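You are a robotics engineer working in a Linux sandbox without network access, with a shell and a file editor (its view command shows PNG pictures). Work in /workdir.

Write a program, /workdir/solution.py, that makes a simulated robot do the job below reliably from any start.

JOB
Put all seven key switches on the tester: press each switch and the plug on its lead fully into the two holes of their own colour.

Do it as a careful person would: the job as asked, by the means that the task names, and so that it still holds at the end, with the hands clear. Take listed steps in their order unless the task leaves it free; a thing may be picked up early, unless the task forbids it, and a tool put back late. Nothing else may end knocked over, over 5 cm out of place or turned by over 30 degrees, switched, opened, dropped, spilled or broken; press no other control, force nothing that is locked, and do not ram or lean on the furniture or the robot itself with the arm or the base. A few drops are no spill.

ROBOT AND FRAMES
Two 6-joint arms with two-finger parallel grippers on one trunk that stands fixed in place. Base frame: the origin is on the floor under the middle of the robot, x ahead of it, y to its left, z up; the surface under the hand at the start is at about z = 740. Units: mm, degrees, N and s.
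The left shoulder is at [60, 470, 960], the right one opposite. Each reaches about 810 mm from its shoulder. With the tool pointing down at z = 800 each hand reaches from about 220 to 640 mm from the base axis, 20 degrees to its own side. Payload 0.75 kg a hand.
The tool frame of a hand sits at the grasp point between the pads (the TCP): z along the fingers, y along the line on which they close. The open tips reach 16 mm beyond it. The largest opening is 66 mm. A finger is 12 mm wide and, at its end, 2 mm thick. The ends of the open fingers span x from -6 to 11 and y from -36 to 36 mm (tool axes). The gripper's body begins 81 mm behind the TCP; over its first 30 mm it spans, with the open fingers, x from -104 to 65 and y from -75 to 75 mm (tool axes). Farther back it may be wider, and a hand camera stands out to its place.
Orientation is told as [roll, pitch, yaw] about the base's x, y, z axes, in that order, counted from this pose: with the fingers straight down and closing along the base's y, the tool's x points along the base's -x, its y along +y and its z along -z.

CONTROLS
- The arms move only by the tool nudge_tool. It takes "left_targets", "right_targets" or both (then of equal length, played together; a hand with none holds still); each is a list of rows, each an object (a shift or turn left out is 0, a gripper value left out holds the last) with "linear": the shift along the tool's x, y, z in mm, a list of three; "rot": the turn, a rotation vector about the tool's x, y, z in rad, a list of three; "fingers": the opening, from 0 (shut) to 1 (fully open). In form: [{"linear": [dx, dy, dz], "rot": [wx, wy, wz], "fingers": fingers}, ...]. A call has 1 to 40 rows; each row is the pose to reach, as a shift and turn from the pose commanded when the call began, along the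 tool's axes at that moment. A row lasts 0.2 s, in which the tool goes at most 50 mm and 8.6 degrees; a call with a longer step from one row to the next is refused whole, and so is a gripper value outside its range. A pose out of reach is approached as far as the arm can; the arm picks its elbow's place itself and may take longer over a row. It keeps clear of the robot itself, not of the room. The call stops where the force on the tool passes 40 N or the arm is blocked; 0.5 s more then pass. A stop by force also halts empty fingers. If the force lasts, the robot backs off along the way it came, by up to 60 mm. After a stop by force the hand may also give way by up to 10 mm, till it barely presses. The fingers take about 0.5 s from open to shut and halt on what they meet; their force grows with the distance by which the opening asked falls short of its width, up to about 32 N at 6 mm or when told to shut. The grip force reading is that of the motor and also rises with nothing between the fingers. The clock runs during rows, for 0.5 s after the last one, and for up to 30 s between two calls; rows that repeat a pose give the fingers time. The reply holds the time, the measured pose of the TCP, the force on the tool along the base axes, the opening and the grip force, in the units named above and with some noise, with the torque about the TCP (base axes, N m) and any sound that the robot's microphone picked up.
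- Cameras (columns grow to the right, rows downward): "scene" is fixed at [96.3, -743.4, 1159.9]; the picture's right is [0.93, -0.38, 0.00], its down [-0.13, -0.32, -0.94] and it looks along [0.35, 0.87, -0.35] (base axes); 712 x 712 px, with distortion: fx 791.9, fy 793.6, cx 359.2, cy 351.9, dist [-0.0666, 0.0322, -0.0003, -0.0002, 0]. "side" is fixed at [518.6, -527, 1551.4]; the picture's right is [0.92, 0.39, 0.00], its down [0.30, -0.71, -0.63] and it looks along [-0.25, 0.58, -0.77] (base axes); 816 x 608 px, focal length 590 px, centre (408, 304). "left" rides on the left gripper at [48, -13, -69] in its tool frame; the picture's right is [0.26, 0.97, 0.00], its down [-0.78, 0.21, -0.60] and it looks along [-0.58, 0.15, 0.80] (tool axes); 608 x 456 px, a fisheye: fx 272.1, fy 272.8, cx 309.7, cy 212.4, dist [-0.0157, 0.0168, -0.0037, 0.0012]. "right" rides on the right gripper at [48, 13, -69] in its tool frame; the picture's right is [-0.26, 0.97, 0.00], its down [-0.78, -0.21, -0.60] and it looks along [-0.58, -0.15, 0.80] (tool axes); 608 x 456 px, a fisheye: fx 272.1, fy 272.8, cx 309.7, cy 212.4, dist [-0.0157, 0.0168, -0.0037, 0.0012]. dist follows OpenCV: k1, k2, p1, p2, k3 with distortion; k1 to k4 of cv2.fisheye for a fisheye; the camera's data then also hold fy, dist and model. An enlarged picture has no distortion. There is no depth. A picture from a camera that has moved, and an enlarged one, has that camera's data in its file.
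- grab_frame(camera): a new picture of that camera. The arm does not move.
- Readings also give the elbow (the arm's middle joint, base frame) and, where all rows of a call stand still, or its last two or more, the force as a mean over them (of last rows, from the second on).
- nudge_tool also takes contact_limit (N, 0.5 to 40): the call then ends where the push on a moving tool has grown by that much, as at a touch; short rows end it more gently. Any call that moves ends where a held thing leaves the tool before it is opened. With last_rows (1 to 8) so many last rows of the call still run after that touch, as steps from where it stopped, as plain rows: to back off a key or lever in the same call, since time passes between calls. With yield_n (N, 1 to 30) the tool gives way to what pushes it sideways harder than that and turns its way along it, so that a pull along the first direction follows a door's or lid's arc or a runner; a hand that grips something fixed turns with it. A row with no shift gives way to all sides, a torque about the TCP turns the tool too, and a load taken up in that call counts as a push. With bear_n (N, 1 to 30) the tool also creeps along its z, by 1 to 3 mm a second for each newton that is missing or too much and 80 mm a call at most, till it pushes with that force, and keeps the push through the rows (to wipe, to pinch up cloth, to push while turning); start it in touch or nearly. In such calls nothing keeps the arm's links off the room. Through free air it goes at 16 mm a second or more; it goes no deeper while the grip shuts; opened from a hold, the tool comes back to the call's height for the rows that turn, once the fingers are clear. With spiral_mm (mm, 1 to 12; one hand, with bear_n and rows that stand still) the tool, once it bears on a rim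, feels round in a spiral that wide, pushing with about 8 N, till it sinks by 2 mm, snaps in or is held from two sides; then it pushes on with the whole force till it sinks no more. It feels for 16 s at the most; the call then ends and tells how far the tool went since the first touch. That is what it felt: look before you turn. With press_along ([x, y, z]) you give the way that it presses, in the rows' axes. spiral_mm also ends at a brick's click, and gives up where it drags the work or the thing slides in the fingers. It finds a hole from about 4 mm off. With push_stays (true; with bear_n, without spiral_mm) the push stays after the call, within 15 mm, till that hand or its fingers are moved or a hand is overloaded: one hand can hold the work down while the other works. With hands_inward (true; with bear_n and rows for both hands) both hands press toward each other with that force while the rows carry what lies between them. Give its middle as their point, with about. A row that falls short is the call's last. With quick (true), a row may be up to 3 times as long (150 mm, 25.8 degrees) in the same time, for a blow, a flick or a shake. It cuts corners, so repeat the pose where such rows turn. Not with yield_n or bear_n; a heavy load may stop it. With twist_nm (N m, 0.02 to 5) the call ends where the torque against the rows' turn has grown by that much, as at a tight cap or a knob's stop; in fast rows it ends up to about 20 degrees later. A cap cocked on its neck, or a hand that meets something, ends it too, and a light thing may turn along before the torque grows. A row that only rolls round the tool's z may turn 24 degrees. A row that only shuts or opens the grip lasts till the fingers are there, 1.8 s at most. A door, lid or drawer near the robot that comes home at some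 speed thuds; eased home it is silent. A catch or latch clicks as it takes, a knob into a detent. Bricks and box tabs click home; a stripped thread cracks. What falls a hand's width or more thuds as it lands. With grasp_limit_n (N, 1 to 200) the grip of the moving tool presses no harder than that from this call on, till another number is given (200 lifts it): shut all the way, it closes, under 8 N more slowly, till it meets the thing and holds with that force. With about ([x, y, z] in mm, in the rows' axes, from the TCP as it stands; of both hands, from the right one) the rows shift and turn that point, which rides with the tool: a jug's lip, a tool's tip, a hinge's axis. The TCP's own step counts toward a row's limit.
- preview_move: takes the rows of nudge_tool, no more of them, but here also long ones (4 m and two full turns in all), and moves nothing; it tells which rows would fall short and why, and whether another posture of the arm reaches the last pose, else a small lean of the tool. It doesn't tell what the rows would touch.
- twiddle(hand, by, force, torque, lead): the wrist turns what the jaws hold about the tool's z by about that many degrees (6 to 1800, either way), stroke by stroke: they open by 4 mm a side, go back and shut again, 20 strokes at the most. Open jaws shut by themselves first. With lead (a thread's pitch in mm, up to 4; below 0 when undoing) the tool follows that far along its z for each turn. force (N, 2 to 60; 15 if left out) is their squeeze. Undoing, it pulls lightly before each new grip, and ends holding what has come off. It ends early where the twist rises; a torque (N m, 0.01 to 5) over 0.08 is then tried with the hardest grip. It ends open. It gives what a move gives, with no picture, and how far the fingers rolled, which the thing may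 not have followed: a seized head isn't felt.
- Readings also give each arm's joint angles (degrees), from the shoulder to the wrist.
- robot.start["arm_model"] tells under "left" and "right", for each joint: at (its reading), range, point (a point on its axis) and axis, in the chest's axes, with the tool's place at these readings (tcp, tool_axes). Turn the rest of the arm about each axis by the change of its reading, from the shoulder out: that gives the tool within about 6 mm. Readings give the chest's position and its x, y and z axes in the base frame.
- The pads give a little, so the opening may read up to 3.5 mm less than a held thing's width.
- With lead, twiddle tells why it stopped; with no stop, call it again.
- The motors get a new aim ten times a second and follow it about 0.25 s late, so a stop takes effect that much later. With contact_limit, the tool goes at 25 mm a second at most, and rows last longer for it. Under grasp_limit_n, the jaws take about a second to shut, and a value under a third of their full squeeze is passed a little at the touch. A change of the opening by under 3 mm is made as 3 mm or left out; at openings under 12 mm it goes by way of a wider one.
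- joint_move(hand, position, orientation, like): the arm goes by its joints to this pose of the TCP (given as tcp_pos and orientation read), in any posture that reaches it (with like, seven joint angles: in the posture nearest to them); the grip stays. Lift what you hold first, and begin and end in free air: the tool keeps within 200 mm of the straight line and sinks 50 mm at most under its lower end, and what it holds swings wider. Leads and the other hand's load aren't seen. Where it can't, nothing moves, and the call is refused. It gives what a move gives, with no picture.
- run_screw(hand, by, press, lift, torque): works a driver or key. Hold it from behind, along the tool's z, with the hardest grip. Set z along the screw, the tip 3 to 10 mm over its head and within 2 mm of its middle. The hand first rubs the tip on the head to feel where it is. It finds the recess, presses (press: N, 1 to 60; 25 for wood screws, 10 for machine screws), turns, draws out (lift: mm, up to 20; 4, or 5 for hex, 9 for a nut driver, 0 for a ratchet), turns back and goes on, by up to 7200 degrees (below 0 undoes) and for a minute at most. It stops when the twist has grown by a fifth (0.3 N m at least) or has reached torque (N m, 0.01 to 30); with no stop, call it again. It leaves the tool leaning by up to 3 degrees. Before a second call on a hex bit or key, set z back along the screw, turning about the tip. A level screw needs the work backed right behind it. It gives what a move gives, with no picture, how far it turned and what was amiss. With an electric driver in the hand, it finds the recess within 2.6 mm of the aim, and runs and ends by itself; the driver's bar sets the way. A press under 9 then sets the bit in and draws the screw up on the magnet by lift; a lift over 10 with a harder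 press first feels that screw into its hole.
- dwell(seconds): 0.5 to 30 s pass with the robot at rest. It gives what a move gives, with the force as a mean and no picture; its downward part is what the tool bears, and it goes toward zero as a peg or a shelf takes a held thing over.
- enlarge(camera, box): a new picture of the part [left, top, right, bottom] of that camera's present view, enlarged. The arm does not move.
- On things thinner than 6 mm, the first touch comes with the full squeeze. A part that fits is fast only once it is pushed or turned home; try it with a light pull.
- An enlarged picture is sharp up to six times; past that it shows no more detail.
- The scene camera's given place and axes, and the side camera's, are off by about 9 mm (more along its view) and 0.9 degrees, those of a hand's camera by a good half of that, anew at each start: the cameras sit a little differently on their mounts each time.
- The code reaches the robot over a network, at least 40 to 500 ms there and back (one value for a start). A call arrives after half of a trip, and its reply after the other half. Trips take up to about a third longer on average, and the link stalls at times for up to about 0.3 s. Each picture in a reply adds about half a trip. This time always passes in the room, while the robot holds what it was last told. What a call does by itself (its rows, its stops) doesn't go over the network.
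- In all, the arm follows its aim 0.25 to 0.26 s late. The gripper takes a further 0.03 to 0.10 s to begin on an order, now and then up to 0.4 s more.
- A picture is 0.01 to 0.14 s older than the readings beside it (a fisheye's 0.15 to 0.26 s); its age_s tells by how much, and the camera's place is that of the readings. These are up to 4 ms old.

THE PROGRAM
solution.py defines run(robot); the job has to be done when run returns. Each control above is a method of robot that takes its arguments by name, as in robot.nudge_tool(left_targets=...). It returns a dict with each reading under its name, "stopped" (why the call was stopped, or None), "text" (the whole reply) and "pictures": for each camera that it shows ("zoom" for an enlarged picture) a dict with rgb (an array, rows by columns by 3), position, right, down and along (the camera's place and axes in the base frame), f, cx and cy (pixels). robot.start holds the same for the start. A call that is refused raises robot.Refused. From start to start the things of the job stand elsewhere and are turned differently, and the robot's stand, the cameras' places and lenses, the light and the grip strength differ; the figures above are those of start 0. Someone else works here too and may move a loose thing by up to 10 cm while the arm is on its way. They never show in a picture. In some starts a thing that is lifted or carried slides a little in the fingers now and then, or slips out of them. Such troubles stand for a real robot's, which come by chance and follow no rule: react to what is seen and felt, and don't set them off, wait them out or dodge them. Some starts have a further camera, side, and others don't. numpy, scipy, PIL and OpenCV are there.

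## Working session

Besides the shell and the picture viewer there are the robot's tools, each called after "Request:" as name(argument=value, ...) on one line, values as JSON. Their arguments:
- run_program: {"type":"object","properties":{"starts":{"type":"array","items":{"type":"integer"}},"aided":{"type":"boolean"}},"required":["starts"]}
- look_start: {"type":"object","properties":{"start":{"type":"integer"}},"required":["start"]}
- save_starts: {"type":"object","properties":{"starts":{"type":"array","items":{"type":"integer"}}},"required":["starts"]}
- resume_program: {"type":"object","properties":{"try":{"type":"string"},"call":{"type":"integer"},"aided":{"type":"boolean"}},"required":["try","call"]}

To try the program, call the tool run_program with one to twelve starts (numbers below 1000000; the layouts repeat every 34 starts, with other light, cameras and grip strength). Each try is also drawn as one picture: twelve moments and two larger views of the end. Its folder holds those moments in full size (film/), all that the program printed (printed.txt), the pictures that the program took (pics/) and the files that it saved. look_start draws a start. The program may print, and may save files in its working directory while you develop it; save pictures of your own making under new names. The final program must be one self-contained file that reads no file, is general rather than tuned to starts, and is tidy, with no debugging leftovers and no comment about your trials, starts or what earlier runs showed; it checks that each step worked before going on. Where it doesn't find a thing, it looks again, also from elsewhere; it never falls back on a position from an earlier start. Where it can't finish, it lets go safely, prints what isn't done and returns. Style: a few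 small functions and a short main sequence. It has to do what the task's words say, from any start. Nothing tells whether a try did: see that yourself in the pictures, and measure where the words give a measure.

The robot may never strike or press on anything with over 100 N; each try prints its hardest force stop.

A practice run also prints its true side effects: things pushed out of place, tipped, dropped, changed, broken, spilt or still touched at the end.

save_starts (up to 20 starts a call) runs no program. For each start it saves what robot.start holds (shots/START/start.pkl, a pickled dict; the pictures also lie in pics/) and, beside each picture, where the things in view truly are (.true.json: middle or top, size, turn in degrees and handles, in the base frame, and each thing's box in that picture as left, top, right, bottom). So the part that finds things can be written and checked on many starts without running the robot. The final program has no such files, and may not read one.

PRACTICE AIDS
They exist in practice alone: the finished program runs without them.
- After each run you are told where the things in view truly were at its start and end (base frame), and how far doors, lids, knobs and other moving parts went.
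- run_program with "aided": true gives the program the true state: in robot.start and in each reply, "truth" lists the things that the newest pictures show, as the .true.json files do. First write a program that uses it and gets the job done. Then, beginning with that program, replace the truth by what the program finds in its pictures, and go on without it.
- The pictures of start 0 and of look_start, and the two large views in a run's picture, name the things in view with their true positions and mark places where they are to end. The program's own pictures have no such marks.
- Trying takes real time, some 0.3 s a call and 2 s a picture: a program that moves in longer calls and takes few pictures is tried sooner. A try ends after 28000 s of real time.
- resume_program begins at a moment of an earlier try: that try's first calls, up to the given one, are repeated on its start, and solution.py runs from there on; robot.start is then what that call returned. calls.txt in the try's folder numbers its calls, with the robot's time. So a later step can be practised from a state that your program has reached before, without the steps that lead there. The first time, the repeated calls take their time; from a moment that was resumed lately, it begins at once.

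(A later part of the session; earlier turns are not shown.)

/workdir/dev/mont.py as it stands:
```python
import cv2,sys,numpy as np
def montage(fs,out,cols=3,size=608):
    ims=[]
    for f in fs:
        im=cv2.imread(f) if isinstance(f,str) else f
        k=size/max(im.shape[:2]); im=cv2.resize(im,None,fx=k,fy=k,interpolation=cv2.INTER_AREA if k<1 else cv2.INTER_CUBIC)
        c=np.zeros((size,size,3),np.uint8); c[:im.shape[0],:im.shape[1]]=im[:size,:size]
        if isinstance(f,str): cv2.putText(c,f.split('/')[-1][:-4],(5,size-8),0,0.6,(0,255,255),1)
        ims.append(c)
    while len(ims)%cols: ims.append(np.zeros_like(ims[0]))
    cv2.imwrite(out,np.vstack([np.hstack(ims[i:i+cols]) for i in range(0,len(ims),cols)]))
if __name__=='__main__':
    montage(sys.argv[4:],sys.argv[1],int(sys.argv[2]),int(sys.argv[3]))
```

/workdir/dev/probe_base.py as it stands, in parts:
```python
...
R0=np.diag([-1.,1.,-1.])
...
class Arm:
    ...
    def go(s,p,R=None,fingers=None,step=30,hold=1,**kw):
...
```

View /workdir/tmp/a.png

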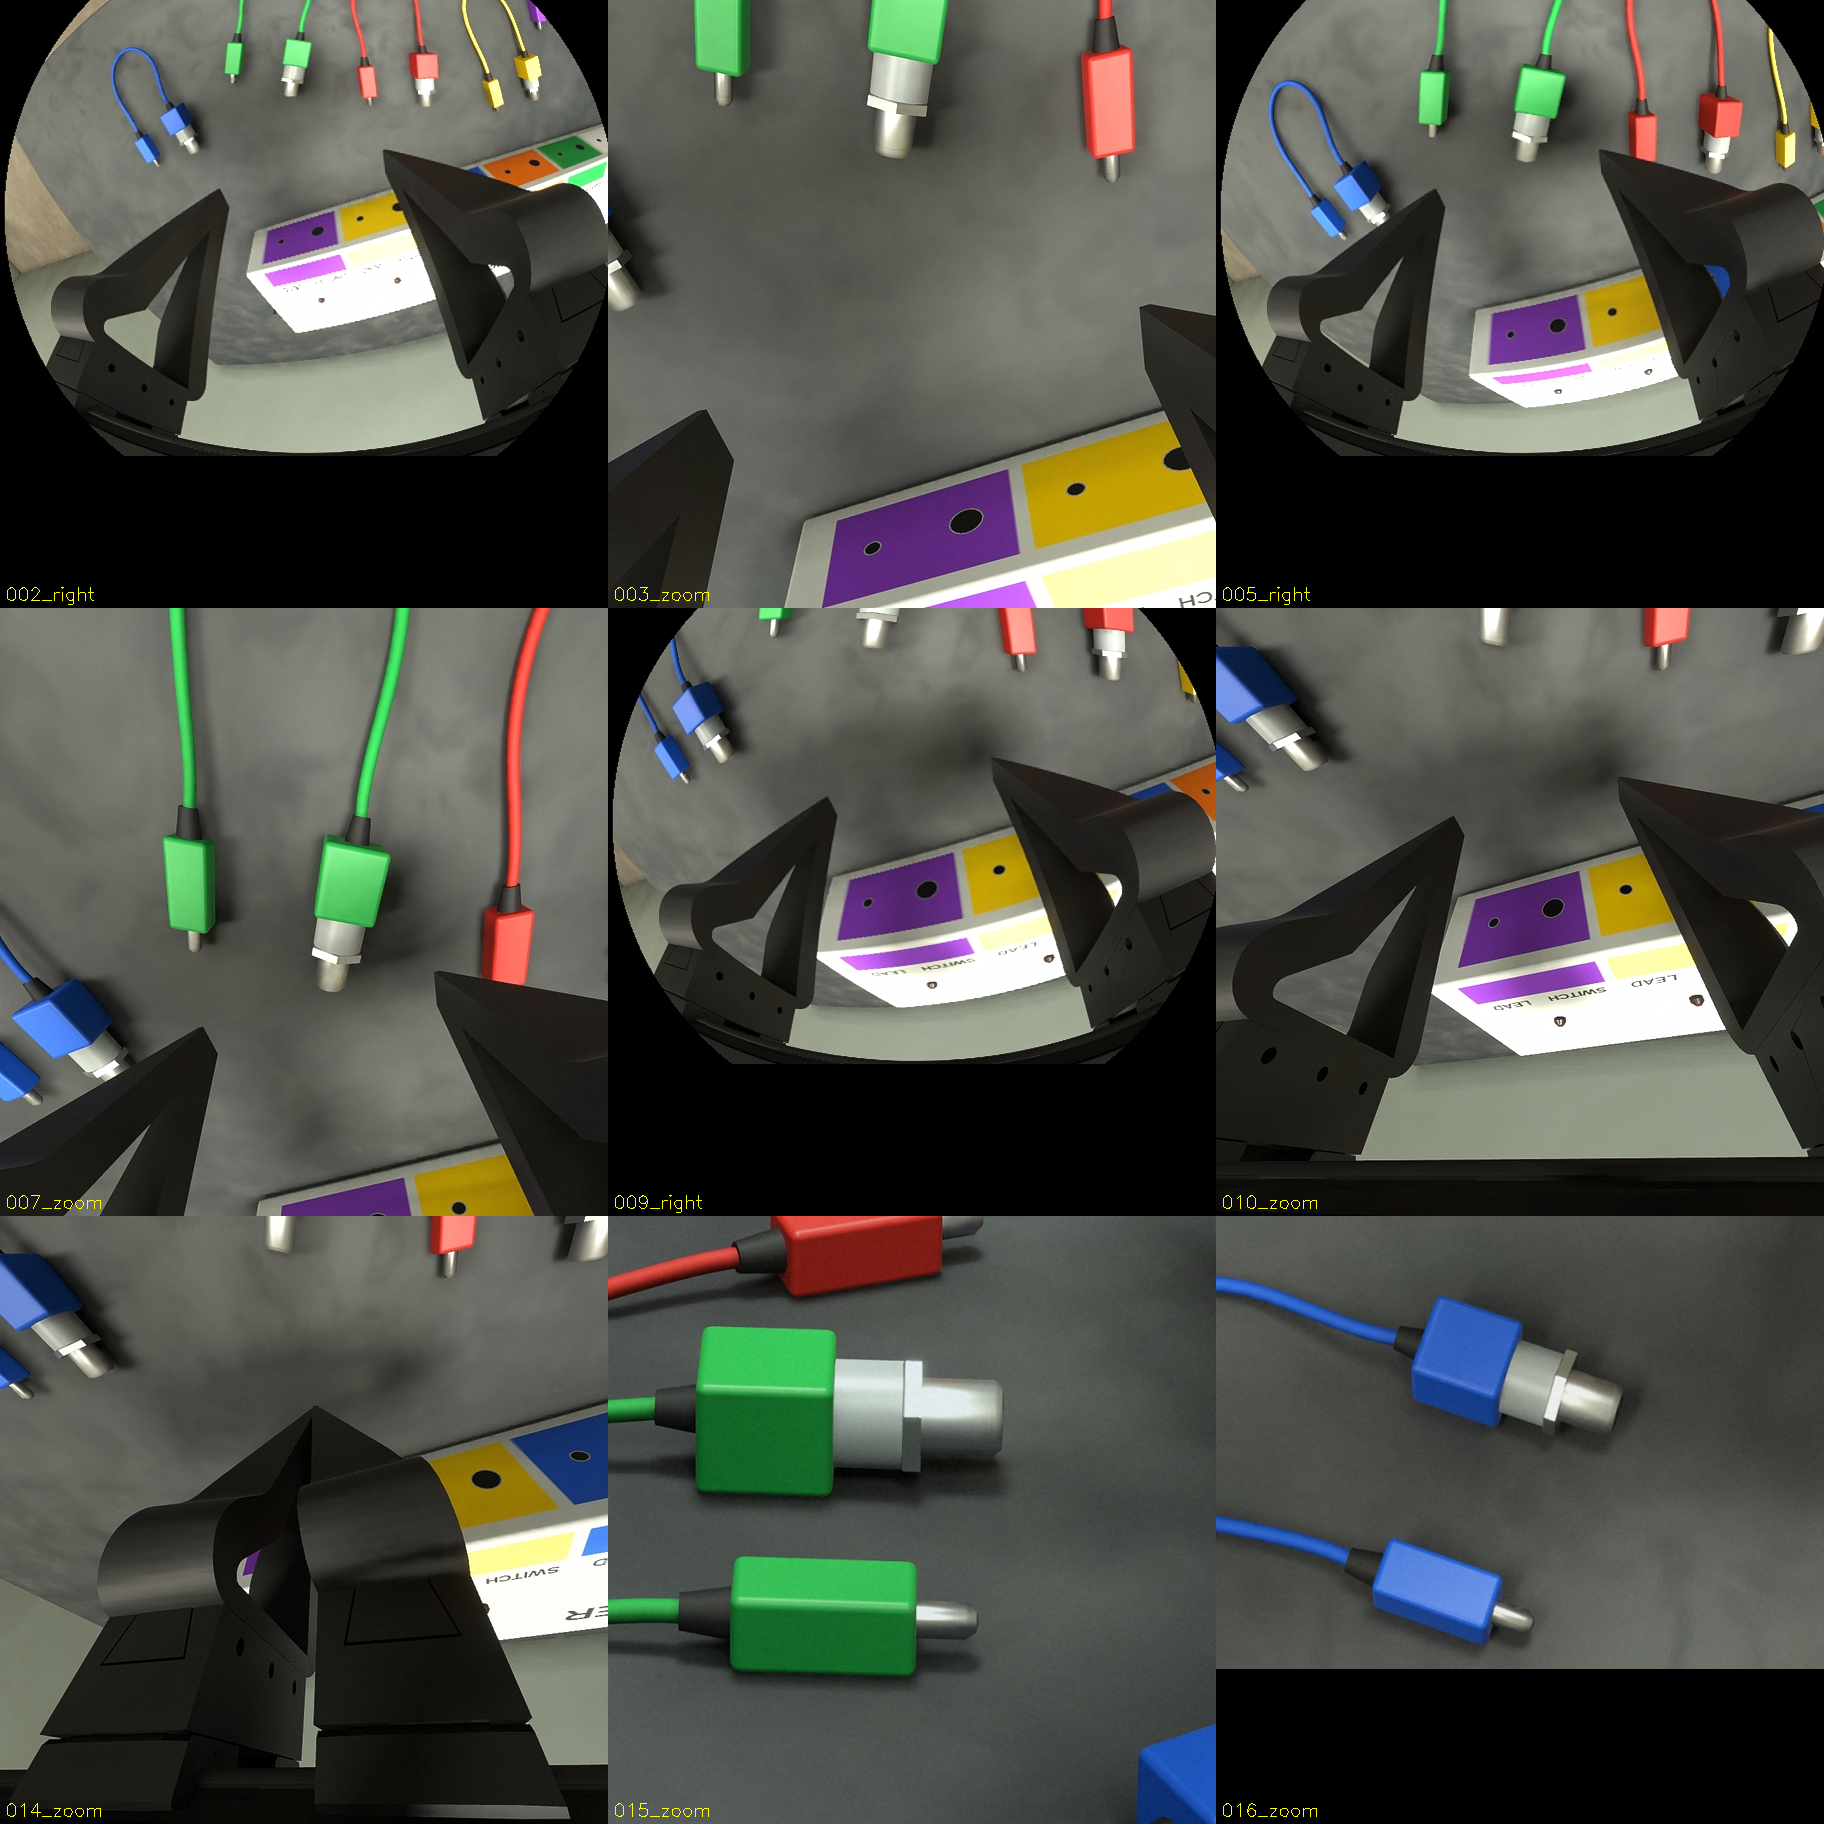

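```bash
cd /workdir; cat >> dev/probe_base.py <<'EOF'
    def settle(s,p,R=None,n=4,tol=0.7,**kw):
        R=s.cR if R is None else R
        p=np.array(p,float)
        s.go(p+(s.cp-s.p)*0.5,R,**kw)
        for i in range(n):
            e=p-s.p; w=Rot.from_matrix(R@s.R.T).as_rotvec()
            if np.linalg.norm(e)<tol: break
            s.go(s.cp+e,Rot.from_rotvec(w).as_matrix()@s.cR)
        print('settled',np.round(s.p-p,1))
def ypr(yaw,pitch,roll=0):
    return Rot.from_euler('ZXY',[yaw,roll,-pitch],degrees=True).as_matrix()@R0
EOF
cat dev/probe_base.py > solution.py; cat >> solution.py <<'EOF'
def run(robot):
    a=Arm(robot,'right')
    a.go([440,-140,830],ypr(0,30))
    robot.grab_frame(camera='right')
    robot.enlarge(camera='right',box=[200,100,420,320])
    a.go([480,-140,785],ypr(0,30))
    robot.grab_frame(camera='right')
    robot.enlarge(camera='right',box=[200,100,420,320])
    robot.enlarge(camera='right',box=[260,160,360,260])
    for ax in range(3):
        for sg in (1,-1):
            print('axis',ax,sg)
            for i in range(8 if sg>0 else 12):
                d=np.zeros(3); d[ax]=sg*1.0
                a.go(a.cp+d,hold=0)
    a.go([440,-140,830],ypr(0,30))
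    a.settle([360,-112,800],ypr(-27,30))
    robot.grab_frame(camera='right')
    a.settle([372,-118,760],ypr(-27,30),fingers=0.6)
    robot.grab_frame(camera='right')
    robot.enlarge(camera='scene',box=[300,450,450,570])
    robot.enlarge(camera='right',box=[200,80,420,300])
EOF
```

```text
(no output)
```

Request:
run_program(starts=[0])

```text
start 0: the program ran to its end; ended at 82 s after 79 calls; force stops 0; side effects: none; picture: runs/005_start0/film.png
truly, at the start (base frame, mm): red switch lead middle [353.0, -39.0, 744.0]; red key switch middle [421.0, -19.0, 750.0], turned -96.0 degrees; red test plug middle [418.0, -71.0, 746.0], turned -96.0 degrees; white switch lead middle [335.0, 385.0, 744.0]; white key switch middle [391.0, 430.0, 750.0], turned -74.0 degrees; white test plug middle [408.0, 380.0, 746.0], turned -74.0 degrees; green switch lead middle [315.0, -120.0, 744.0]; green key switch middle [386.0, -125.0, 750.0], turned -117.0 degrees; green test plug middle [364.0, -173.0, 746.0], turned -117.0 degrees; orange switch lead middle [326.0, 244.0, 744.0]; orange key switch middle [368.0, 302.0, 750.0], turned -58.0 degrees; orange test plug middle [397.0, 259.0, 746.0], turned -58.0 degrees; blue switch lead middle [339.0, -277.0, 744.0]; blue key switch middle [403.0, -245.0, 750.0], turned -86.0 degrees; blue test plug middle [409.0, -297.0, 746.0], turned -86.0 degrees; yellow switch lead middle [377.0, 64.0, 744.0]
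truly, at the end (base frame, mm): red switch lead middle [353.0, -39.0, 744.0]; red key switch middle [421.0, -19.0, 750.0], turned -96.0 degrees; red test plug middle [418.0, -71.0, 746.0], turned -96.0 degrees; white switch lead middle [335.0, 385.0, 744.0]; white key switch middle [391.0, 430.0, 750.0], turned -74.0 degrees; white test plug middle [408.0, 380.0, 746.0], turned -74.0 degrees; green switch lead middle [315.0, -120.0, 744.0]; green key switch middle [386.0, -125.0, 750.0], turned -117.0 degrees; green test plug middle [364.0, -173.0, 746.0], turned -117.0 degrees; orange switch lead middle [326.0, 244.0, 744.0]; orange key switch middle [368.0, 302.0, 750.0], turned -58.0 degrees; orange test plug middle [397.0, 259.0, 746.0], turned -58.0 degrees; blue switch lead middle [339.0, -277.0, 744.0]; blue key switch middle [403.0, -245.0, 750.0], turned -86.0 degrees; blue test plug middle [409.0, -297.0, 746.0], turned -86.0 degrees; yellow switch lead middle [377.0, 64.0, 744.0]
 -144.  791.] err [ -3.   -1.  -11.3] rot [-0.7  0.9  0. ] F [4.3, 5.5, -3.0] open 66.0 0.1 None t 58.5 real 0.4 []
right cmd [ 476. -144.  790.] err [ -3.   -1.1 -10.1] rot [-0.7  0.9  0. ] F [2.9, 2.8, -2.2] open 66.0 0.1 None t 59.5 real 0.2 []
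right cmd [ 476. -144.  789.] err [-2.4 -1.1 -8.7] rot [-0.6  0.7  0.1] F [3.1, 5.0, -2.1] open 66.0 0.0 None t 60.6 real 0.2 []
right cmd [ 476. -144.  788.] err [-2.3 -1.2 -7.5] rot [-0.6  0.7 -0. ] F [2.6, 4.0, -2.0] open 66.0 0.1 None t 61.6 real 0.2 []
right cmd [ 476. -144.  787.] err [-2.1 -1.1 -6.3] rot [-0.5  0.6  0. ] F [2.2, 4.0, -1.9] open 66.0 0.1 None t 62.7 real 0.2 []
right cmd [ 476. -144.  786.] err [-1.7 -0.6 -4.9] rot [-0.4  0.5 -0. ] F [1.9, 2.0, -0.8] open 66.0 0.1 None t 63.7 real 0.4 []
right cmd [ 476. -144.  785.] err [-1.7 -0.6 -3.8] rot [-0.4  0.4 -0. ] F [2.3, 3.0, -1.1] open 66.0 0.1 None t 64.7 real 0.2 []
right cmd [ 476. -144.  784.] err [-1.4 -0.4 -2.6] rot [-0.3  0.4  0. ] F [-1.0, 0.3, -0.3] open 66.0 0.1 None t 65.8 real 0.2 []
right cmd [ 476. -144.  783.] err [-1.1  0.  -1.3] rot [-0.2  0.2  0.1] F [1.0, 1.8, -0.1] open 66.0 0.1 None t 66.8 real 0.2 []
right cmd [ 476. -144.  782.] err [-0.9  0.  -0.2] rot [-0.2  0.2 -0.1] F [0.7, 0.9, 0.1] open 66.0 0.0 None t 67.9 real 0.2 []
right cmd [ 476. -144.  781.] err [-0.6  0.5  1.1] rot [-0.   0.  -0.1] F [-0.4, 0.2, 0.3] open 66.0 0.1 None t 68.9 real 0.4 []
right cmd [ 440. -140.  830.] err [  0.5  -1.6 -11. ] rot [-0.6  0.6 -0.2] F [5.8, 6.6, -4.9] open 66.0 0.0 None t 70.5 real 0.3 []
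right cmd [ 359.8 -111.2  805.5] err [ 2.2 -1.5  5.1] rot [ 0.4 -0.3  0.5] F [-2.9, -6.8, 1.6] open 66.0 0.1 None t 72.6 real 0.4 []
right cmd [ 357.8 -110.5  794.9] err [ 2.4 -1.2  5.2] rot [ 0.4 -0.3 -0.2] F [-3.3, -6.6, 2.1] open 66.0 0.0 None t 73.8 real 0.3 []
settled [0.2 0.3 0.1]
right cmd [ 370.8 -117.4  757.4] err [0.7 2.1 7.4] rot [ 0.5 -0.2  0. ] F [-1.4, -1.6, 3.9] open 40.0 0.2 None t 75.7 real 0.4 []
right cmd [ 371.3 -120.1  752.6] err [1.5 4.3 8. ] rot [ 0.8 -0.7  0.2] F [-1.5, -1.9, 4.7] open 39.8 0.0 None t 77.0 real 0.3 []
right cmd [ 370.5 -122.3  752. ] err [2.3 6.5 8.5] rot [ 1.1 -1.   0.5] F [-1.1, -0.4, 5.4] open 39.8 0.1 None t 78.2 real 0.3 []
right cmd [ 369.7 -124.5  751.5] err [2.8 8.5 8.9] rot [ 1.1 -1.1  1.2] F [0.8, 2.3, 4.9] open 39.2 0.0 None t 79.4 real 0.3 []
right cmd [ 369.2 -126.5  751.1] err [ 3.4 10.2  9.3] rot [ 1.2 -1.2  1.5] F [1.9, 6.5, 7.3] open 38.8 0.0 None t 80.7 real 0.5 []
settled [0.6 1.7 0.4]
```

```bash
cd /workdir; head -62 runs/005_start0/printed.txt | cut -c7-100; P=runs/005_start0/pics; python3 dev/mont.py tmp/a.png 3 608 $(ls $P/*png | tail -n +5)
```

```text
cmd [ 440. -140.  830.] err [0.8 3.5 8.2] rot [ 0.5 -0.3  0. ] F [0.3, 1.5, 2.0] open 66.0 0.1
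cmd [ 480. -140.  785.] err [-1.8  0.6  4.2] rot [ 0.3 -0.1 -0.2] F [-5.2, -4.7, 3.0] open 66.
 1
cmd [ 481. -140.  785.] err [-2.   0.8  4.4] rot [ 0.3 -0.1 -0.1] F [-5.5, -4.6, 2.5] open 66.
cmd [ 482. -140.  785.] err [-1.9  2.2  5.1] rot [ 0.4 -0.2  0.1] F [-6.5, -4.6, 2.1] open 66.
cmd [ 483. -140.  785.] err [-1.4  2.5  5.2] rot [ 0.5 -0.3  0.1] F [-6.0, -4.8, 2.2] open 66.
cmd [ 484. -140.  785.] err [-2.   2.3  5.2] rot [ 0.5 -0.3  0.1] F [-5.3, -5.0, 2.2] open 66.
cmd [ 485. -140.  785.] err [-1.4  2.1  5.9] rot [ 0.5 -0.3  0.1] F [-5.0, -5.8, 2.0] open 66.
cmd [ 486. -140.  785.] err [-1.7  2.4  5.8] rot [ 0.6 -0.3  0.2] F [-5.4, -4.9, 2.1] open 66.
cmd [ 487. -140.  785.] err [-2.   2.7  5.6] rot [ 0.6 -0.3  0.2] F [-5.7, -5.8, 1.1] open 66.
cmd [ 488. -140.  785.] err [-1.7  2.7  5.6] rot [ 0.6 -0.3  0.2] F [-5.9, -5.7, 2.6] open 66.
 -1
cmd [ 487. -140.  785.] err [-0.5  2.7  5.6] rot [ 0.6 -0.3  0.2] F [-3.8, -3.2, 1.8] open 66.
cmd [ 486. -140.  785.] err [0.6 2.7 5.6] rot [ 0.6 -0.3  0.2] F [-0.5, -0.1, 1.3] open 66.0 0
cmd [ 485. -140.  785.] err [1.7 2.5 5.4] rot [ 0.6 -0.4  0.1] F [0.7, 1.0, 1.0] open 66.0 0.1
cmd [ 484. -140.  785.] err [2.5 2.2 5.1] rot [ 0.6 -0.4 -0. ] F [2.9, 2.4, 1.5] open 66.0 0.1
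cmd [ 483. -140.  785.] err [2.1 1.6 4.1] rot [ 0.5 -0.3  0. ] F [3.0, 2.6, 0.5] open 66.0 0.1
cmd [ 482. -140.  785.] err [1.8 0.9 2.7] rot [ 0.3 -0.1 -0.1] F [1.7, 2.0, 0.6] open 66.0 0.0
cmd [ 481. -140.  785.] err [1.4 0.7 1.7] rot [ 0.3 -0.1 -0.1] F [2.6, 3.2, -0.3] open 66.0 0.
cmd [ 480. -140.  785.] err [1.1 1.1 1.2] rot [ 0.3 -0.  -0.1] F [2.6, 3.4, -0.5] open 66.0 0.
cmd [ 479. -140.  785.] err [1.9 1.  1. ] rot [ 0.2 -0.  -0.2] F [2.6, 3.0, 0.0] open 66.0 0.1
cmd [ 478. -140.  785.] err [1.7 0.9 0. ] rot [ 0.1  0.1 -0.3] F [4.0, 3.7, -0.9] open 66.0 0.
cmd [ 477. -140.  785.] err [ 1.   0.2 -1.4] rot [ 0.   0.1 -0.2] F [3.3, 3.8, -0.7] open 66.0
cmd [ 476. -140.  785.] err [ 1.5  0.  -1.7] rot [ 0.   0.2 -0.2] F [3.3, 3.1, -1.8] open 66.0
 1
cmd [ 476. -139.  785.] err [ 0.9 -0.9 -2.2] rot [-0.1  0.2 -0.2] F [2.3, 2.9, 0.0] open 66.0 
cmd [ 476. -138.  785.] err [ 0.1 -1.  -2.2] rot [-0.1  0.2 -0. ] F [-0.3, -0.8, -0.8] open 66
cmd [ 476. -137.  785.] err [-0.7 -1.1 -1.8] rot [0.  0.2 0. ] F [-0.1, -1.4, -1.1] open 66.0 
cmd [ 476. -136.  785.] err [-0.8 -1.7 -1.7] rot [0.  0.2 0. ] F [-1.4, -2.2, -0.7] open 66.0 
cmd [ 476. -135.  785.] err [-1.1 -1.6 -1.4] rot [0.  0.2 0. ] F [-3.3, -4.6, -0.5] open 66.0 
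cmd [ 476. -134.  785.] err [-1.3 -1.7 -0.8] rot [ 0.   0.2 -0.1] F [-3.4, -5.0, 0.9] open 66.
cmd [ 476. -133.  785.] err [-0.5 -1.5  0.3] rot [ 0.2 -0.  -0.1] F [-4.0, -5.3, 0.7] open 66.
cmd [ 476. -132.  785.] err [-0.2 -0.7  1.7] rot [ 0.3 -0.1 -0.2] F [-3.9, -5.3, 0.2] open 66.
 -1
cmd [ 476. -133.  785.] err [-0.1  0.5  1.9] rot [ 0.3 -0.1 -0.2] F [-1.9, -2.3, 1.5] open 66.
cmd [ 476. -134.  785.] err [-0.2  1.6  1.8] rot [ 0.3 -0.1 -0.2] F [0.0, 0.2, 1.0] open 66.0 
cmd [ 476. -135.  785.] err [0.  2.6 1.8] rot [ 0.3 -0.1 -0.1] F [1.8, 3.2, 0.8] open 66.0 0.0
cmd [ 476. -136.  785.] err [-0.4  3.   0.9] rot [ 0.2 -0.1  0. ] F [2.1, 2.9, 1.3] open 66.0 
cmd [ 476. -137.  785.] err [-0.9  3.   0.3] rot [ 0.2 -0.   0.1] F [2.7, 3.2, 0.0] open 66.0 
cmd [ 476. -138.  785.] err [-1.3  2.9 -0.8] rot [-0.   0.1  0.1] F [4.2, 3.4, -1.1] open 66.0
cmd [ 476. -139.  785.] err [-0.5  2.8 -1. ] rot [0.1 0.1 0. ] F [2.1, 4.1, -0.2] open 66.0 0.
cmd [ 476. -140.  785.] err [-1.2  2.8 -2.1] rot [-0.1  0.2  0.1] F [3.3, 3.6, -1.9] open 66.0
cmd [ 476. -141.  785.] err [-1.1  1.9 -3.1] rot [-0.2  0.3  0. ] F [3.6, 3.8, -1.7] open 66.0
cmd [ 476. -142.  785.] err [-1.   1.5 -3.9] rot [-0.3  0.3  0.1] F [3.6, 4.9, -1.1] open 66.0
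cmd [ 476. -143.  785.] err [-1.1  2.1 -4.2] rot [-0.3  0.3  0.2] F [2.6, 3.9, -1.2] open 66.0
cmd [ 476. -144.  785.] err [-1.1  1.2 -5.5] rot [-0.3  0.4  0.1] F [3.7, 5.0, -2.3] open 66.0
 1
cmd [ 476. -144.  786.] err [-1.2  1.  -6.5] rot [-0.3  0.4  0.1] F [3.9, 4.3, -3.2] open 66.0
cmd [ 476. -144.  787.] err [-1.3  0.8 -7.5] rot [-0.3  0.4  0.1] F [4.9, 4.2, -2.7] open 66.0
cmd [ 476. -144.  788.] err [-1.7  0.5 -8.6] rot [-0.4  0.5  0.1] F [3.6, 4.3, -3.1] open 66.0
cmd [ 476. -144.  789.] err [ -2.1   0.3 -10. ] rot [-0.3  0.7  0. ] F [2.8, 3.1, -3.0] open 6
cmd [ 476. -144.  790.] err [ -2.2   0.1 -10.9] rot [-0.4  0.7 -0. ] F [4.5, 4.8, -3.5] open 6
cmd [ 476. -144.  791.] err [ -2.8  -0.6 -11.9] rot [-0.5  0.8 -0.1] F [3.3, 3.1, -2.9] open 6
cmd [ 476. -144.  792.] err [ -2.9  -0.6 -12.7] rot [-0.6  0.9 -0. ] F [4.6, 4.3, -4.9] open 6
cmd [ 476. -144.  793.] err [ -3.1  -0.9 -13.7] rot [-0.7  1.   0. ] F [4.4, 4.8, -5.4] open 6
 -1
cmd [ 476. -144.  792.] err [ -3.1  -1.  -12.4] rot [-0.6  0.9  0.1] F [4.7, 4.4, -4.6] open 6
cmd [ 476. -144.  791.] err [ -3.   -1.  -11.3] rot [-0.7  0.9  0. ] F [4.3, 5.5, -3.0] open 6
cmd [ 476. -144.  790.] err [ -3.   -1.1 -10.1] rot [-0.7  0.9  0. ] F [2.9, 2.8, -2.2] open 6
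cmd [ 476. -144.  789.] err [-2.4 -1.1 -8.7] rot [-0.6  0.7  0.1] F [3.1, 5.0, -2.1] open 66.0
cmd [ 476. -144.  788.] err [-2.3 -1.2 -7.5] rot [-0.6  0.7 -0. ] F [2.6, 4.0, -2.0] open 66.0
cmd [ 476. -144.  787.] err [-2.1 -1.1 -6.3] rot [-0.5  0.6  0. ] F [2.2, 4.0, -1.9] open 66.0
```

View /workdir/tmp/a.png

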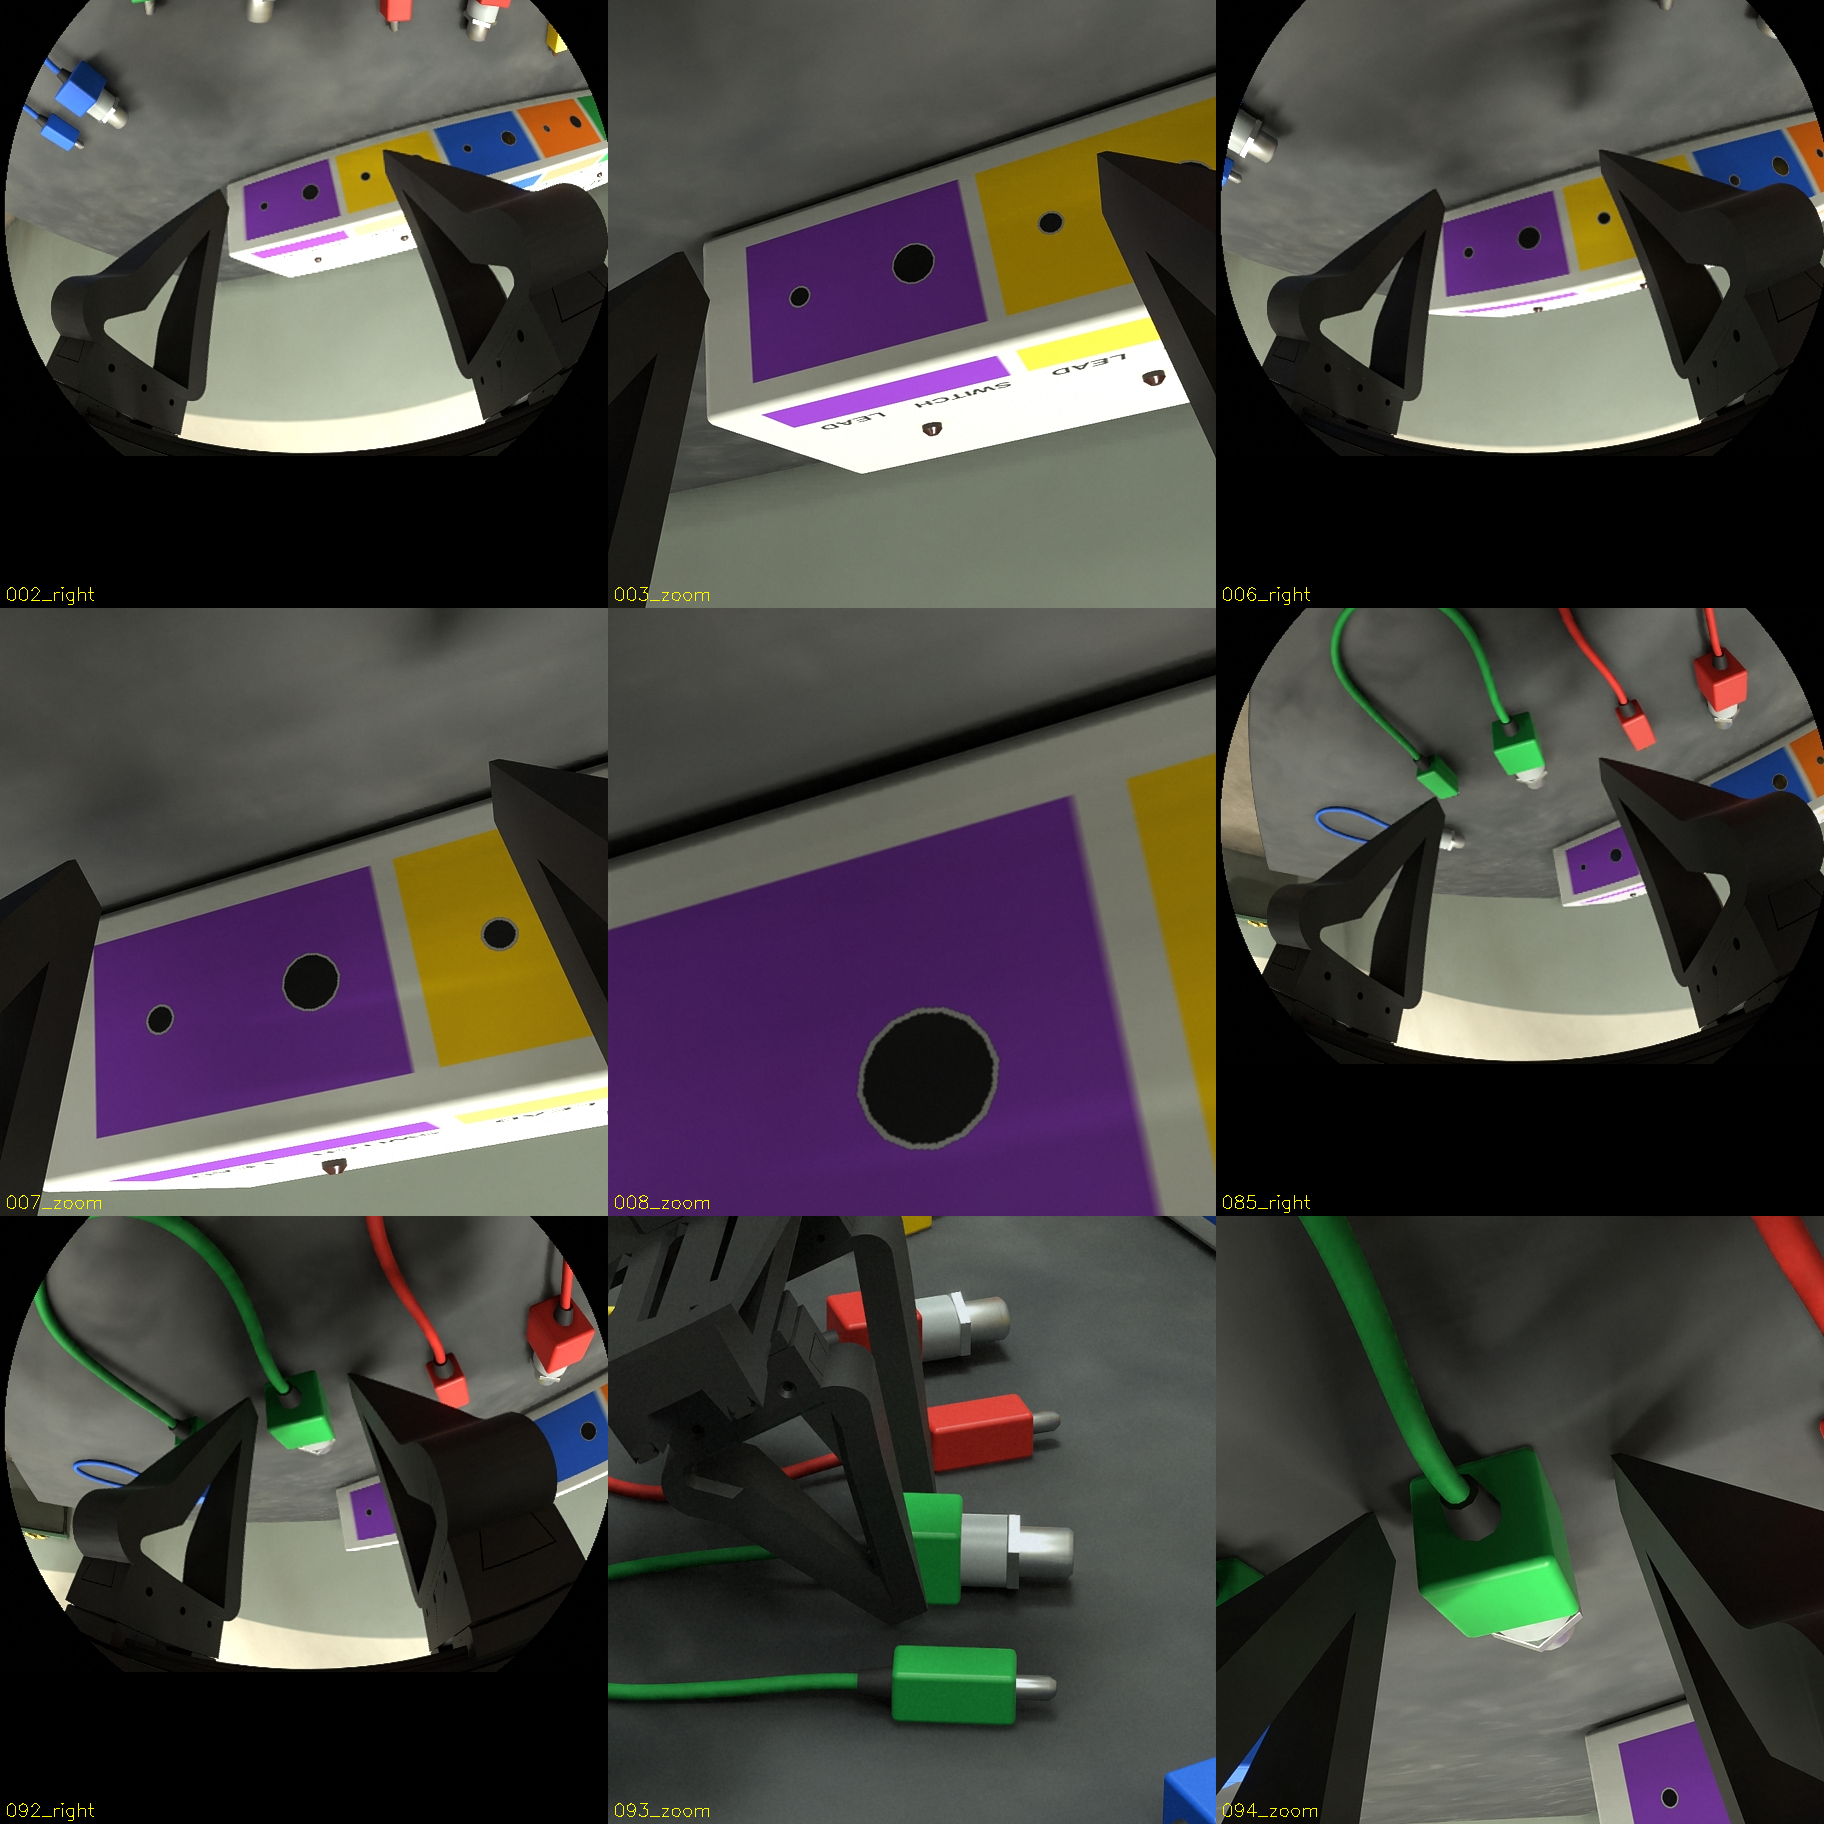

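```bash
cd /workdir; cat > dev/meas1.py <<'EOF'
import cv2,json,numpy as np
from scipy.optimize import least_squares
from scipy.spatial.transform import Rotation as Rot
from scipy.ndimage import map_coordinates
def load(p):
    c=json.load(open(p+'.json')); im=cv2.imread(p+'.png')[:,:,::-1].astype(float); return c,im
def line(im,a,b,w=5):
    a=np.array(a,float);b=np.array(b,float);d=(b-a)/np.linalg.norm(b-a);n=np.array([-d[1],d[0]])
    pts=[]
    for t in np.linspace(.12,.88,30):
        p=a+t*(b-a); s=np.arange(-w,w+.01,.25); q=p+s[:,None]*n
        v=np.stack([map_coordinates(im[:,:,k],[q[:,1],q[:,0]],order=1) for k in range(3)],1)
        u=v[-1]-v[0]; f=((v-v[0])@u)/(u@u)
        pts.append(p+n*(w-np.trapezoid(f,s)))
    return np.array(pts)
def hole(im,p,r):
    p=np.array(p,float)
    g=im.max(2); y,x=np.mgrid[:g.shape[0],:g.shape[1]]
    m=((x-p[0])**2+(y-p[1])**2<r*r)&(g<48)
    cs,_=cv2.findContours(m.astype(np.uint8),0,1); c=max(cs,key=len)[:,0].astype(float)
    return c
c,im=load('runs/005_start0/pics/003_zoom')
P=[(138,247),(351,180),(379,320),(145,383)]
Y=[(367,173),(491,134),(530,285),(398,315)]
obs={'bot':np.vstack([line(im,P[0],P[1]),line(im,Y[0],Y[1])]),'top':np.vstack([line(im,P[3],P[2]),line(im,Y[3],Y[2])]),'r':line(im,P[0],P[3]),'l':line(im,P[1],P[2]),'r2':line(im,Y[0],Y[3])}
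hs={'ps':hole(im,(192,297),14),'pb':hole(im,(305,263),26),'ys':hole(im,(442,222),16)}
def back(x,uv):
    R=Rot.from_rotvec(x[:3]).as_matrix()@np.array([c['right'],c['down'],c['along']]).T
    d=np.c_[(uv[:,0]+.5-c['cx'])/c['f'],(uv[:,1]+.5-c['cy'])/c['f'],np.ones(len(uv))]@R.T
    return (d*(x[3]/d[:,:1]))[:,1:]
def res(x):
    b={k:back(x,v) for k,v in obs.items()}
    r=[b[k][:,1]-b[k][:,1].mean() for k in('bot','top')]+[b[k][:,0]-b[k][:,0].mean() for k in('r','l','r2')]
    r.append([b['r2'][:,0].mean()-b['r'][:,0].mean()-80]*5)
    return np.concatenate(r)
s=least_squares(res,[0,0,0,170]); x=s.x; print(np.degrees(x[:3]),x[3],np.std(s.fun))
b={k:back(x,v) for k,v in obs.items()}
y0=(b['r'][:,0].mean()+b['l'][:,0].mean())/2; z0=b['bot'][:,1].mean()
print('y0',y0,'z0',z0,'w',b['l'][:,0].mean()-b['r'][:,0].mean(),'h',b['top'][:,1].mean()-z0)
for k,v in hs.items():
    q=back(x,v); (cx,cy),(a,bb),_=cv2.fitEllipse(((q-[y0,z0])*100).astype(np.float32)); print(k,cx/100,cy/100,a/100,bb/100)
print(back(x,np.array([[96,243],[102,420],[300,174],[300,186.]]))-[y0,z0])
EOF
python3 dev/meas1.py; python3 - <<'EOF'
import cv2
im=cv2.imread('/workdir/runs/005_start0/pics/003_zoom.png')
cv2.imwrite('/workdir/tmp/a.png',cv2.resize(im[130:450,60:540],None,fx=2.5,fy=2.5,interpolation=cv2.INTER_CUBIC))
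EOF
```

```text
[ 0.50956648  0.00974522 -6.08271596] 171.60601685977807 0.025914635294934815
y0 -62.03021755498873 z0 -117.23313856391297 w 74.52120623336107 h 48.06824794577447
ps -19.2016552734375 23.82222412109375 5.760103759765625 5.910564575195313
pb 18.915245361328125 23.80116943359375 11.97814453125 12.161256103515624
ys 60.8678369140625 23.76609375 5.843400268554688 5.96830322265625
[[-53.16167956  -6.74873482]
 [-52.57696841  56.3989244 ]
 [ 22.23441989  -7.52618756]
 [ 21.55597847  -3.15367379]]
```

```bash
cd /workdir; cat > dev/meas2.py <<'EOF'
import cv2,json,numpy as np,pickle
def proj(c,P):
    R=np.array([c['right'],c['down'],c['along']]);q=(P-c['position'])@R.T
    x=q[...,:2]/q[...,2:]
    if c.get('model')=='radial':
        k=c['dist'];r2=(x**2).sum(-1,keepdims=True);x=x*(1+k[0]*r2+k[1]*r2**2)
    return x*[c['f'],c.get('fy',c['f'])]+[c['cx'],c['cy']]-.5
out=[]
for s in range(34):
    st=pickle.load(open(f'shots/{s}/start.pkl','rb'))
    for cam in('scene','side'):
        c=st['pictures'][cam]
        if c['along'][2]>-.6: continue
        X,Y=np.meshgrid(np.arange(400,800,1.),np.arange(-500,500,1.),indexing='ij')
        uv=proj(c,np.stack([X,Y,X*0+740+65],-1)).astype(np.float32)
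        o=cv2.remap(c['rgb'],uv[...,0],uv[...,1],1)
        m=(o.min(2)>150).astype(np.uint8)
        h=cv2.cvtColor(o,cv2.COLOR_RGB2HSV)
        m|=((h[...,2]>170)).astype(np.uint8)
        m=cv2.morphologyEx(m,cv2.MORPH_CLOSE,np.ones((9,9)));m=cv2.morphologyEx(m,cv2.MORPH_OPEN,np.ones((45,45)))
        cs,_=cv2.findContours(m,0,1)
        if not cs: continue
        r=cv2.minAreaRect(max(cs,key=cv2.contourArea))
        (cy,cx),(a,b),an=r
        if a<b: a,b,an=b,a,an-90
        print(s,cam,'front x %.0f y %.0f  L %.0f W %.0f yaw %.1f'%(cx+400-b/2,cy-500,a,b,an))
EOF
python3 dev/meas2.py
```

```text
0 side front x 521 y 79  L 623 W 134 yaw -4.1
1 scene front x 518 y -31  L 621 W 129 yaw -5.5
2 scene front x 499 y -4  L 622 W 132 yaw -2.0
2 side front x 492 y -23  L 610 W 130 yaw -2.1
3 side front x 524 y 130  L 622 W 149 yaw -0.9
4 side front x 413 y -12  L 634 W 132 yaw -6.3
5 side front x 430 y 59  L 625 W 132 yaw 0.9
6 side front x 457 y 28  L 628 W 131 yaw 1.5
7 scene front x 487 y -113  L 624 W 133 yaw -3.9
8 scene front x 533 y -15  L 622 W 131 yaw -1.2
8 side front x 512 y -15  L 629 W 132 yaw -0.4
9 scene front x 519 y 4  L 657 W 145 yaw -3.6
9 side front x 546 y -17  L 638 W 136 yaw -2.7
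11 side front x 515 y 55  L 500 W 130 yaw 5.8
12 side front x 470 y -69  L 641 W 142 yaw 2.5
13 scene front x 432 y -16  L 666 W 158 yaw -5.0
13 side front x 454 y -46  L 638 W 133 yaw -4.7
14 scene front x 487 y 4  L 659 W 154 yaw -0.6
14 side front x 506 y -29  L 614 W 130 yaw -1.1
15 scene front x 394 y 77  L 483 W 149 yaw 2.8
15 side front x 420 y 1  L 622 W 132 yaw 3.0
16 side front x 518 y 12  L 618 W 129 yaw 5.9
17 side front x 463 y -36  L 640 W 132 yaw 6.2
18 scene front x 446 y 65  L 638 W 132 yaw -6.5
18 side front x 468 y 33  L 638 W 144 yaw -7.1
19 side front x 429 y -2  L 529 W 159 yaw 7.4
20 side front x 513 y 90  L 632 W 133 yaw -5.6
21 scene front x 520 y 32  L 622 W 130 yaw -4.4
21 side front x 519 y 17  L 623 W 132 yaw -3.9
22 scene front x 499 y -25  L 617 W 138 yaw 1.7
22 side front x 509 y -43  L 629 W 131 yaw 0.8
23 scene front x 431 y -9  L 607 W 130 yaw 0.3
23 side front x 441 y 54  L 635 W 132 yaw 0.9
24 scene front x 473 y -4  L 627 W 162 yaw 0.0
24 side front x 492 y -20  L 632 W 133 yaw -0.6
26 scene front x 452 y 28  L 637 W 132 yaw 1.3
27 scene front x 521 y -55  L 618 W 131 yaw 1.2
27 side front x 515 y -35  L 622 W 135 yaw 1.5
28 side front x 485 y 139  L 620 W 131 yaw -4.4
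29 side front x 533 y -15  L 619 W 132 yaw -1.2
30 side front x 433 y 2  L 629 W 160 yaw 3.3
31 side front x 544 y 100  L 627 W 130 yaw -0.3
32 side front x 512 y -30  L 618 W 130 yaw -6.4
```

```bash
cd /workdir; cat dev/probe_base.py > solution.py; cat >> solution.py <<'EOF'
def zoom_at(robot,cam,p,half):
    c=START['pictures'][cam]
    q=np.array([c['right'],c['down'],c['along']])@(np.array(p)-c['position'])
    u=q[:2]/q[2]*c['f']+[c['cx'],c['cy']]; h=half*c['f']/q[2]
    return robot.enlarge(camera=cam,box=[int(u[0]-h),int(u[1]-h),int(u[0]+h),int(u[1]+h)])
START={'pictures':{'scene':{'position': np.array([  96.3, -743.4, 1159.9]), 'right': [ 0.9267, -0.3759,  0.    ], 'down': [-0.1302, -0.3211, -0.9381], 'along': [ 0.3526,  0.8693, -0.3465], 'f': 791.9, 'cx': 359.2, 'cy': 351.9}}}
def run(robot):
    a=Arm(robot,'right')
    a.cp=np.array([369.2,-126.5,751.1]); a.cR=Rot.from_rotvec(-np.radians([1.2,-1.2,1.5])).as_matrix()@a.R
    a.go([379,-122,763],ypr(-27,30))
    a.go(a.cp,fingers=0.0,hold=2)
    robot.enlarge(camera='right',box=[200,80,420,300])
    zoom_at(robot,'scene',a.p,90)
    for z in (810,860,930):
        a.go([379,-122,z],step=10)
        zoom_at(robot,'scene',a.p-[20,0,30],120)
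    a.go([460,-130,930],ypr(-4,30),step=10)
    zoom_at(robot,'scene',a.p-[20,0,30],120)
    robot.grab_frame(camera='right')
    a.go([460,-130,830],step=10)
    zoom_at(robot,'scene',a.p-[20,0,30],120)
    a.go([460,-130,775],step=10)
    zoom_at(robot,'scene',a.p-[20,0,0],120)
    robot.grab_frame(camera='right')
    robot.enlarge(camera='right',box=[200,80,420,300])
EOF
```

```text
(no output)
```

Request:
resume_program(try="005_start0", call=79)

```text
start 0: the program ran to its end; ended at 105 s after 19 calls; force stops 0; side effects: ks green lead a is still touched; ks green lead a does not stay where it was left; picture: runs/006_start0/film.png
truly, at the start (base frame, mm): red switch lead middle [353.0, -39.0, 744.0]; red key switch middle [421.0, -19.0, 750.0], turned -96.0 degrees; red test plug middle [418.0, -71.0, 746.0], turned -96.0 degrees; white switch lead middle [335.0, 385.0, 744.0]; white key switch middle [391.0, 430.0, 750.0], turned -74.0 degrees; white test plug middle [408.0, 380.0, 746.0], turned -74.0 degrees; green switch lead middle [315.0, -120.0, 744.0]; green key switch middle [386.0, -125.0, 750.0], turned -117.0 degrees; green test plug middle [364.0, -173.0, 746.0], turned -117.0 degrees; orange switch lead middle [326.0, 244.0, 744.0]; orange key switch middle [368.0, 302.0, 750.0], turned -58.0 degrees; orange test plug middle [397.0, 259.0, 746.0], turned -58.0 degrees; blue switch lead middle [339.0, -277.0, 744.0]; blue key switch middle [403.0, -245.0, 750.0], turned -86.0 degrees; blue test plug middle [409.0, -297.0, 746.0], turned -86.0 degrees; yellow switch lead middle [377.0, 64.0, 744.0]
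truly, at the end (base frame, mm): red switch lead middle [353.0, -39.0, 744.0]; red key switch middle [421.0, -19.0, 750.0], turned -96.0 degrees; red test plug middle [418.0, -71.0, 746.0], turned -96.0 degrees; white switch lead middle [335.0, 385.0, 744.0]; white key switch middle [391.0, 430.0, 750.0], turned -74.0 degrees; white test plug middle [408.0, 380.0, 746.0], turned -74.0 degrees; green switch lead middle [376.0, -118.0, 754.0]; green key switch middle [469.0, -128.0, 772.0], turned -95.0 degrees; green test plug middle [349.0, -194.0, 746.0], turned -178.0 degrees; orange switch lead middle [326.0, 244.0, 744.0]; orange key switch middle [368.0, 302.0, 750.0], turned -58.0 degrees; orange test plug middle [397.0, 259.0, 746.0], turned -58.0 degrees; blue switch lead middle [339.0, -277.0, 744.0]; blue key switch middle [403.0, -245.0, 750.0], turned -86.0 degrees; blue test plug middle [409.0, -297.0, 746.0], turned -86.0 degrees; yellow switch lead middle [377.0, 64.0, 744.0]
right cmd [ 379. -122.  763.] err [-0.6  0.7 -2.4] rot [-0.2  0.1 -0.1] F [0.9, 2.4, -1.1] open 40.0 0.1 None t 83.4 real 0.3 []
right cmd [ 379. -122.  763.] err [-0.3  0.5 -2.3] rot [-0.2  0.1 -0. ] F [2.4, 4.0, -0.2] open 18.8 31.8 None t 85.0 real 0.4 []
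right cmd [ 379. -122.  810.] err [ -1.5  -2.  -12.4] rot [-0.9  0.5 -0.2] F [3.5, 5.0, -4.1] open 18.8 31.8 None t 88.1 real 0.9 []
right cmd [ 379. -122.  860.] err [ -2.4  -4.1 -14.3] rot [-1.5  0.7 -0.3] F [0.4, -0.4, -5.2] open 18.8 31.9 None t 90.6 real 0.9 []
right cmd [ 379. -122.  930.] err [ -1.5  -2.2 -14.7] rot [-1.5  0.9  0. ] F [0.9, -0.1, -4.4] open 18.8 32.1 None t 93.5 real 1.3 []
right cmd [ 460. -130.  930.] err [-3.6 -1.  -9.2] rot [-1.3  0.9 -0. ] F [-2.1, -2.0, -2.2] open 18.8 32.4 None t 96.9 real 1.3 []
right cmd [ 460. -130.  830.] err [0.1 3.9 8.5] rot [ 0.4 -0.5  0.2] F [0.5, 1.9, 2.1] open 18.8 32.0 None t 101.1 real 1.5 []
right cmd [ 460. -130.  775.] err [1.  4.5 8.8] rot [ 0.4 -0.5  0.3] F [0.0, 1.4, 2.5] open 18.8 32.4 None t 103.8 real 1.2 []
```

```bash
cd /workdir; P=runs/006_start0/pics; ls $P/*png | wc -l; python3 dev/mont.py tmp/a.png 4 480 $(ls $P/*png | tail -n 11)
```

```text
12
```

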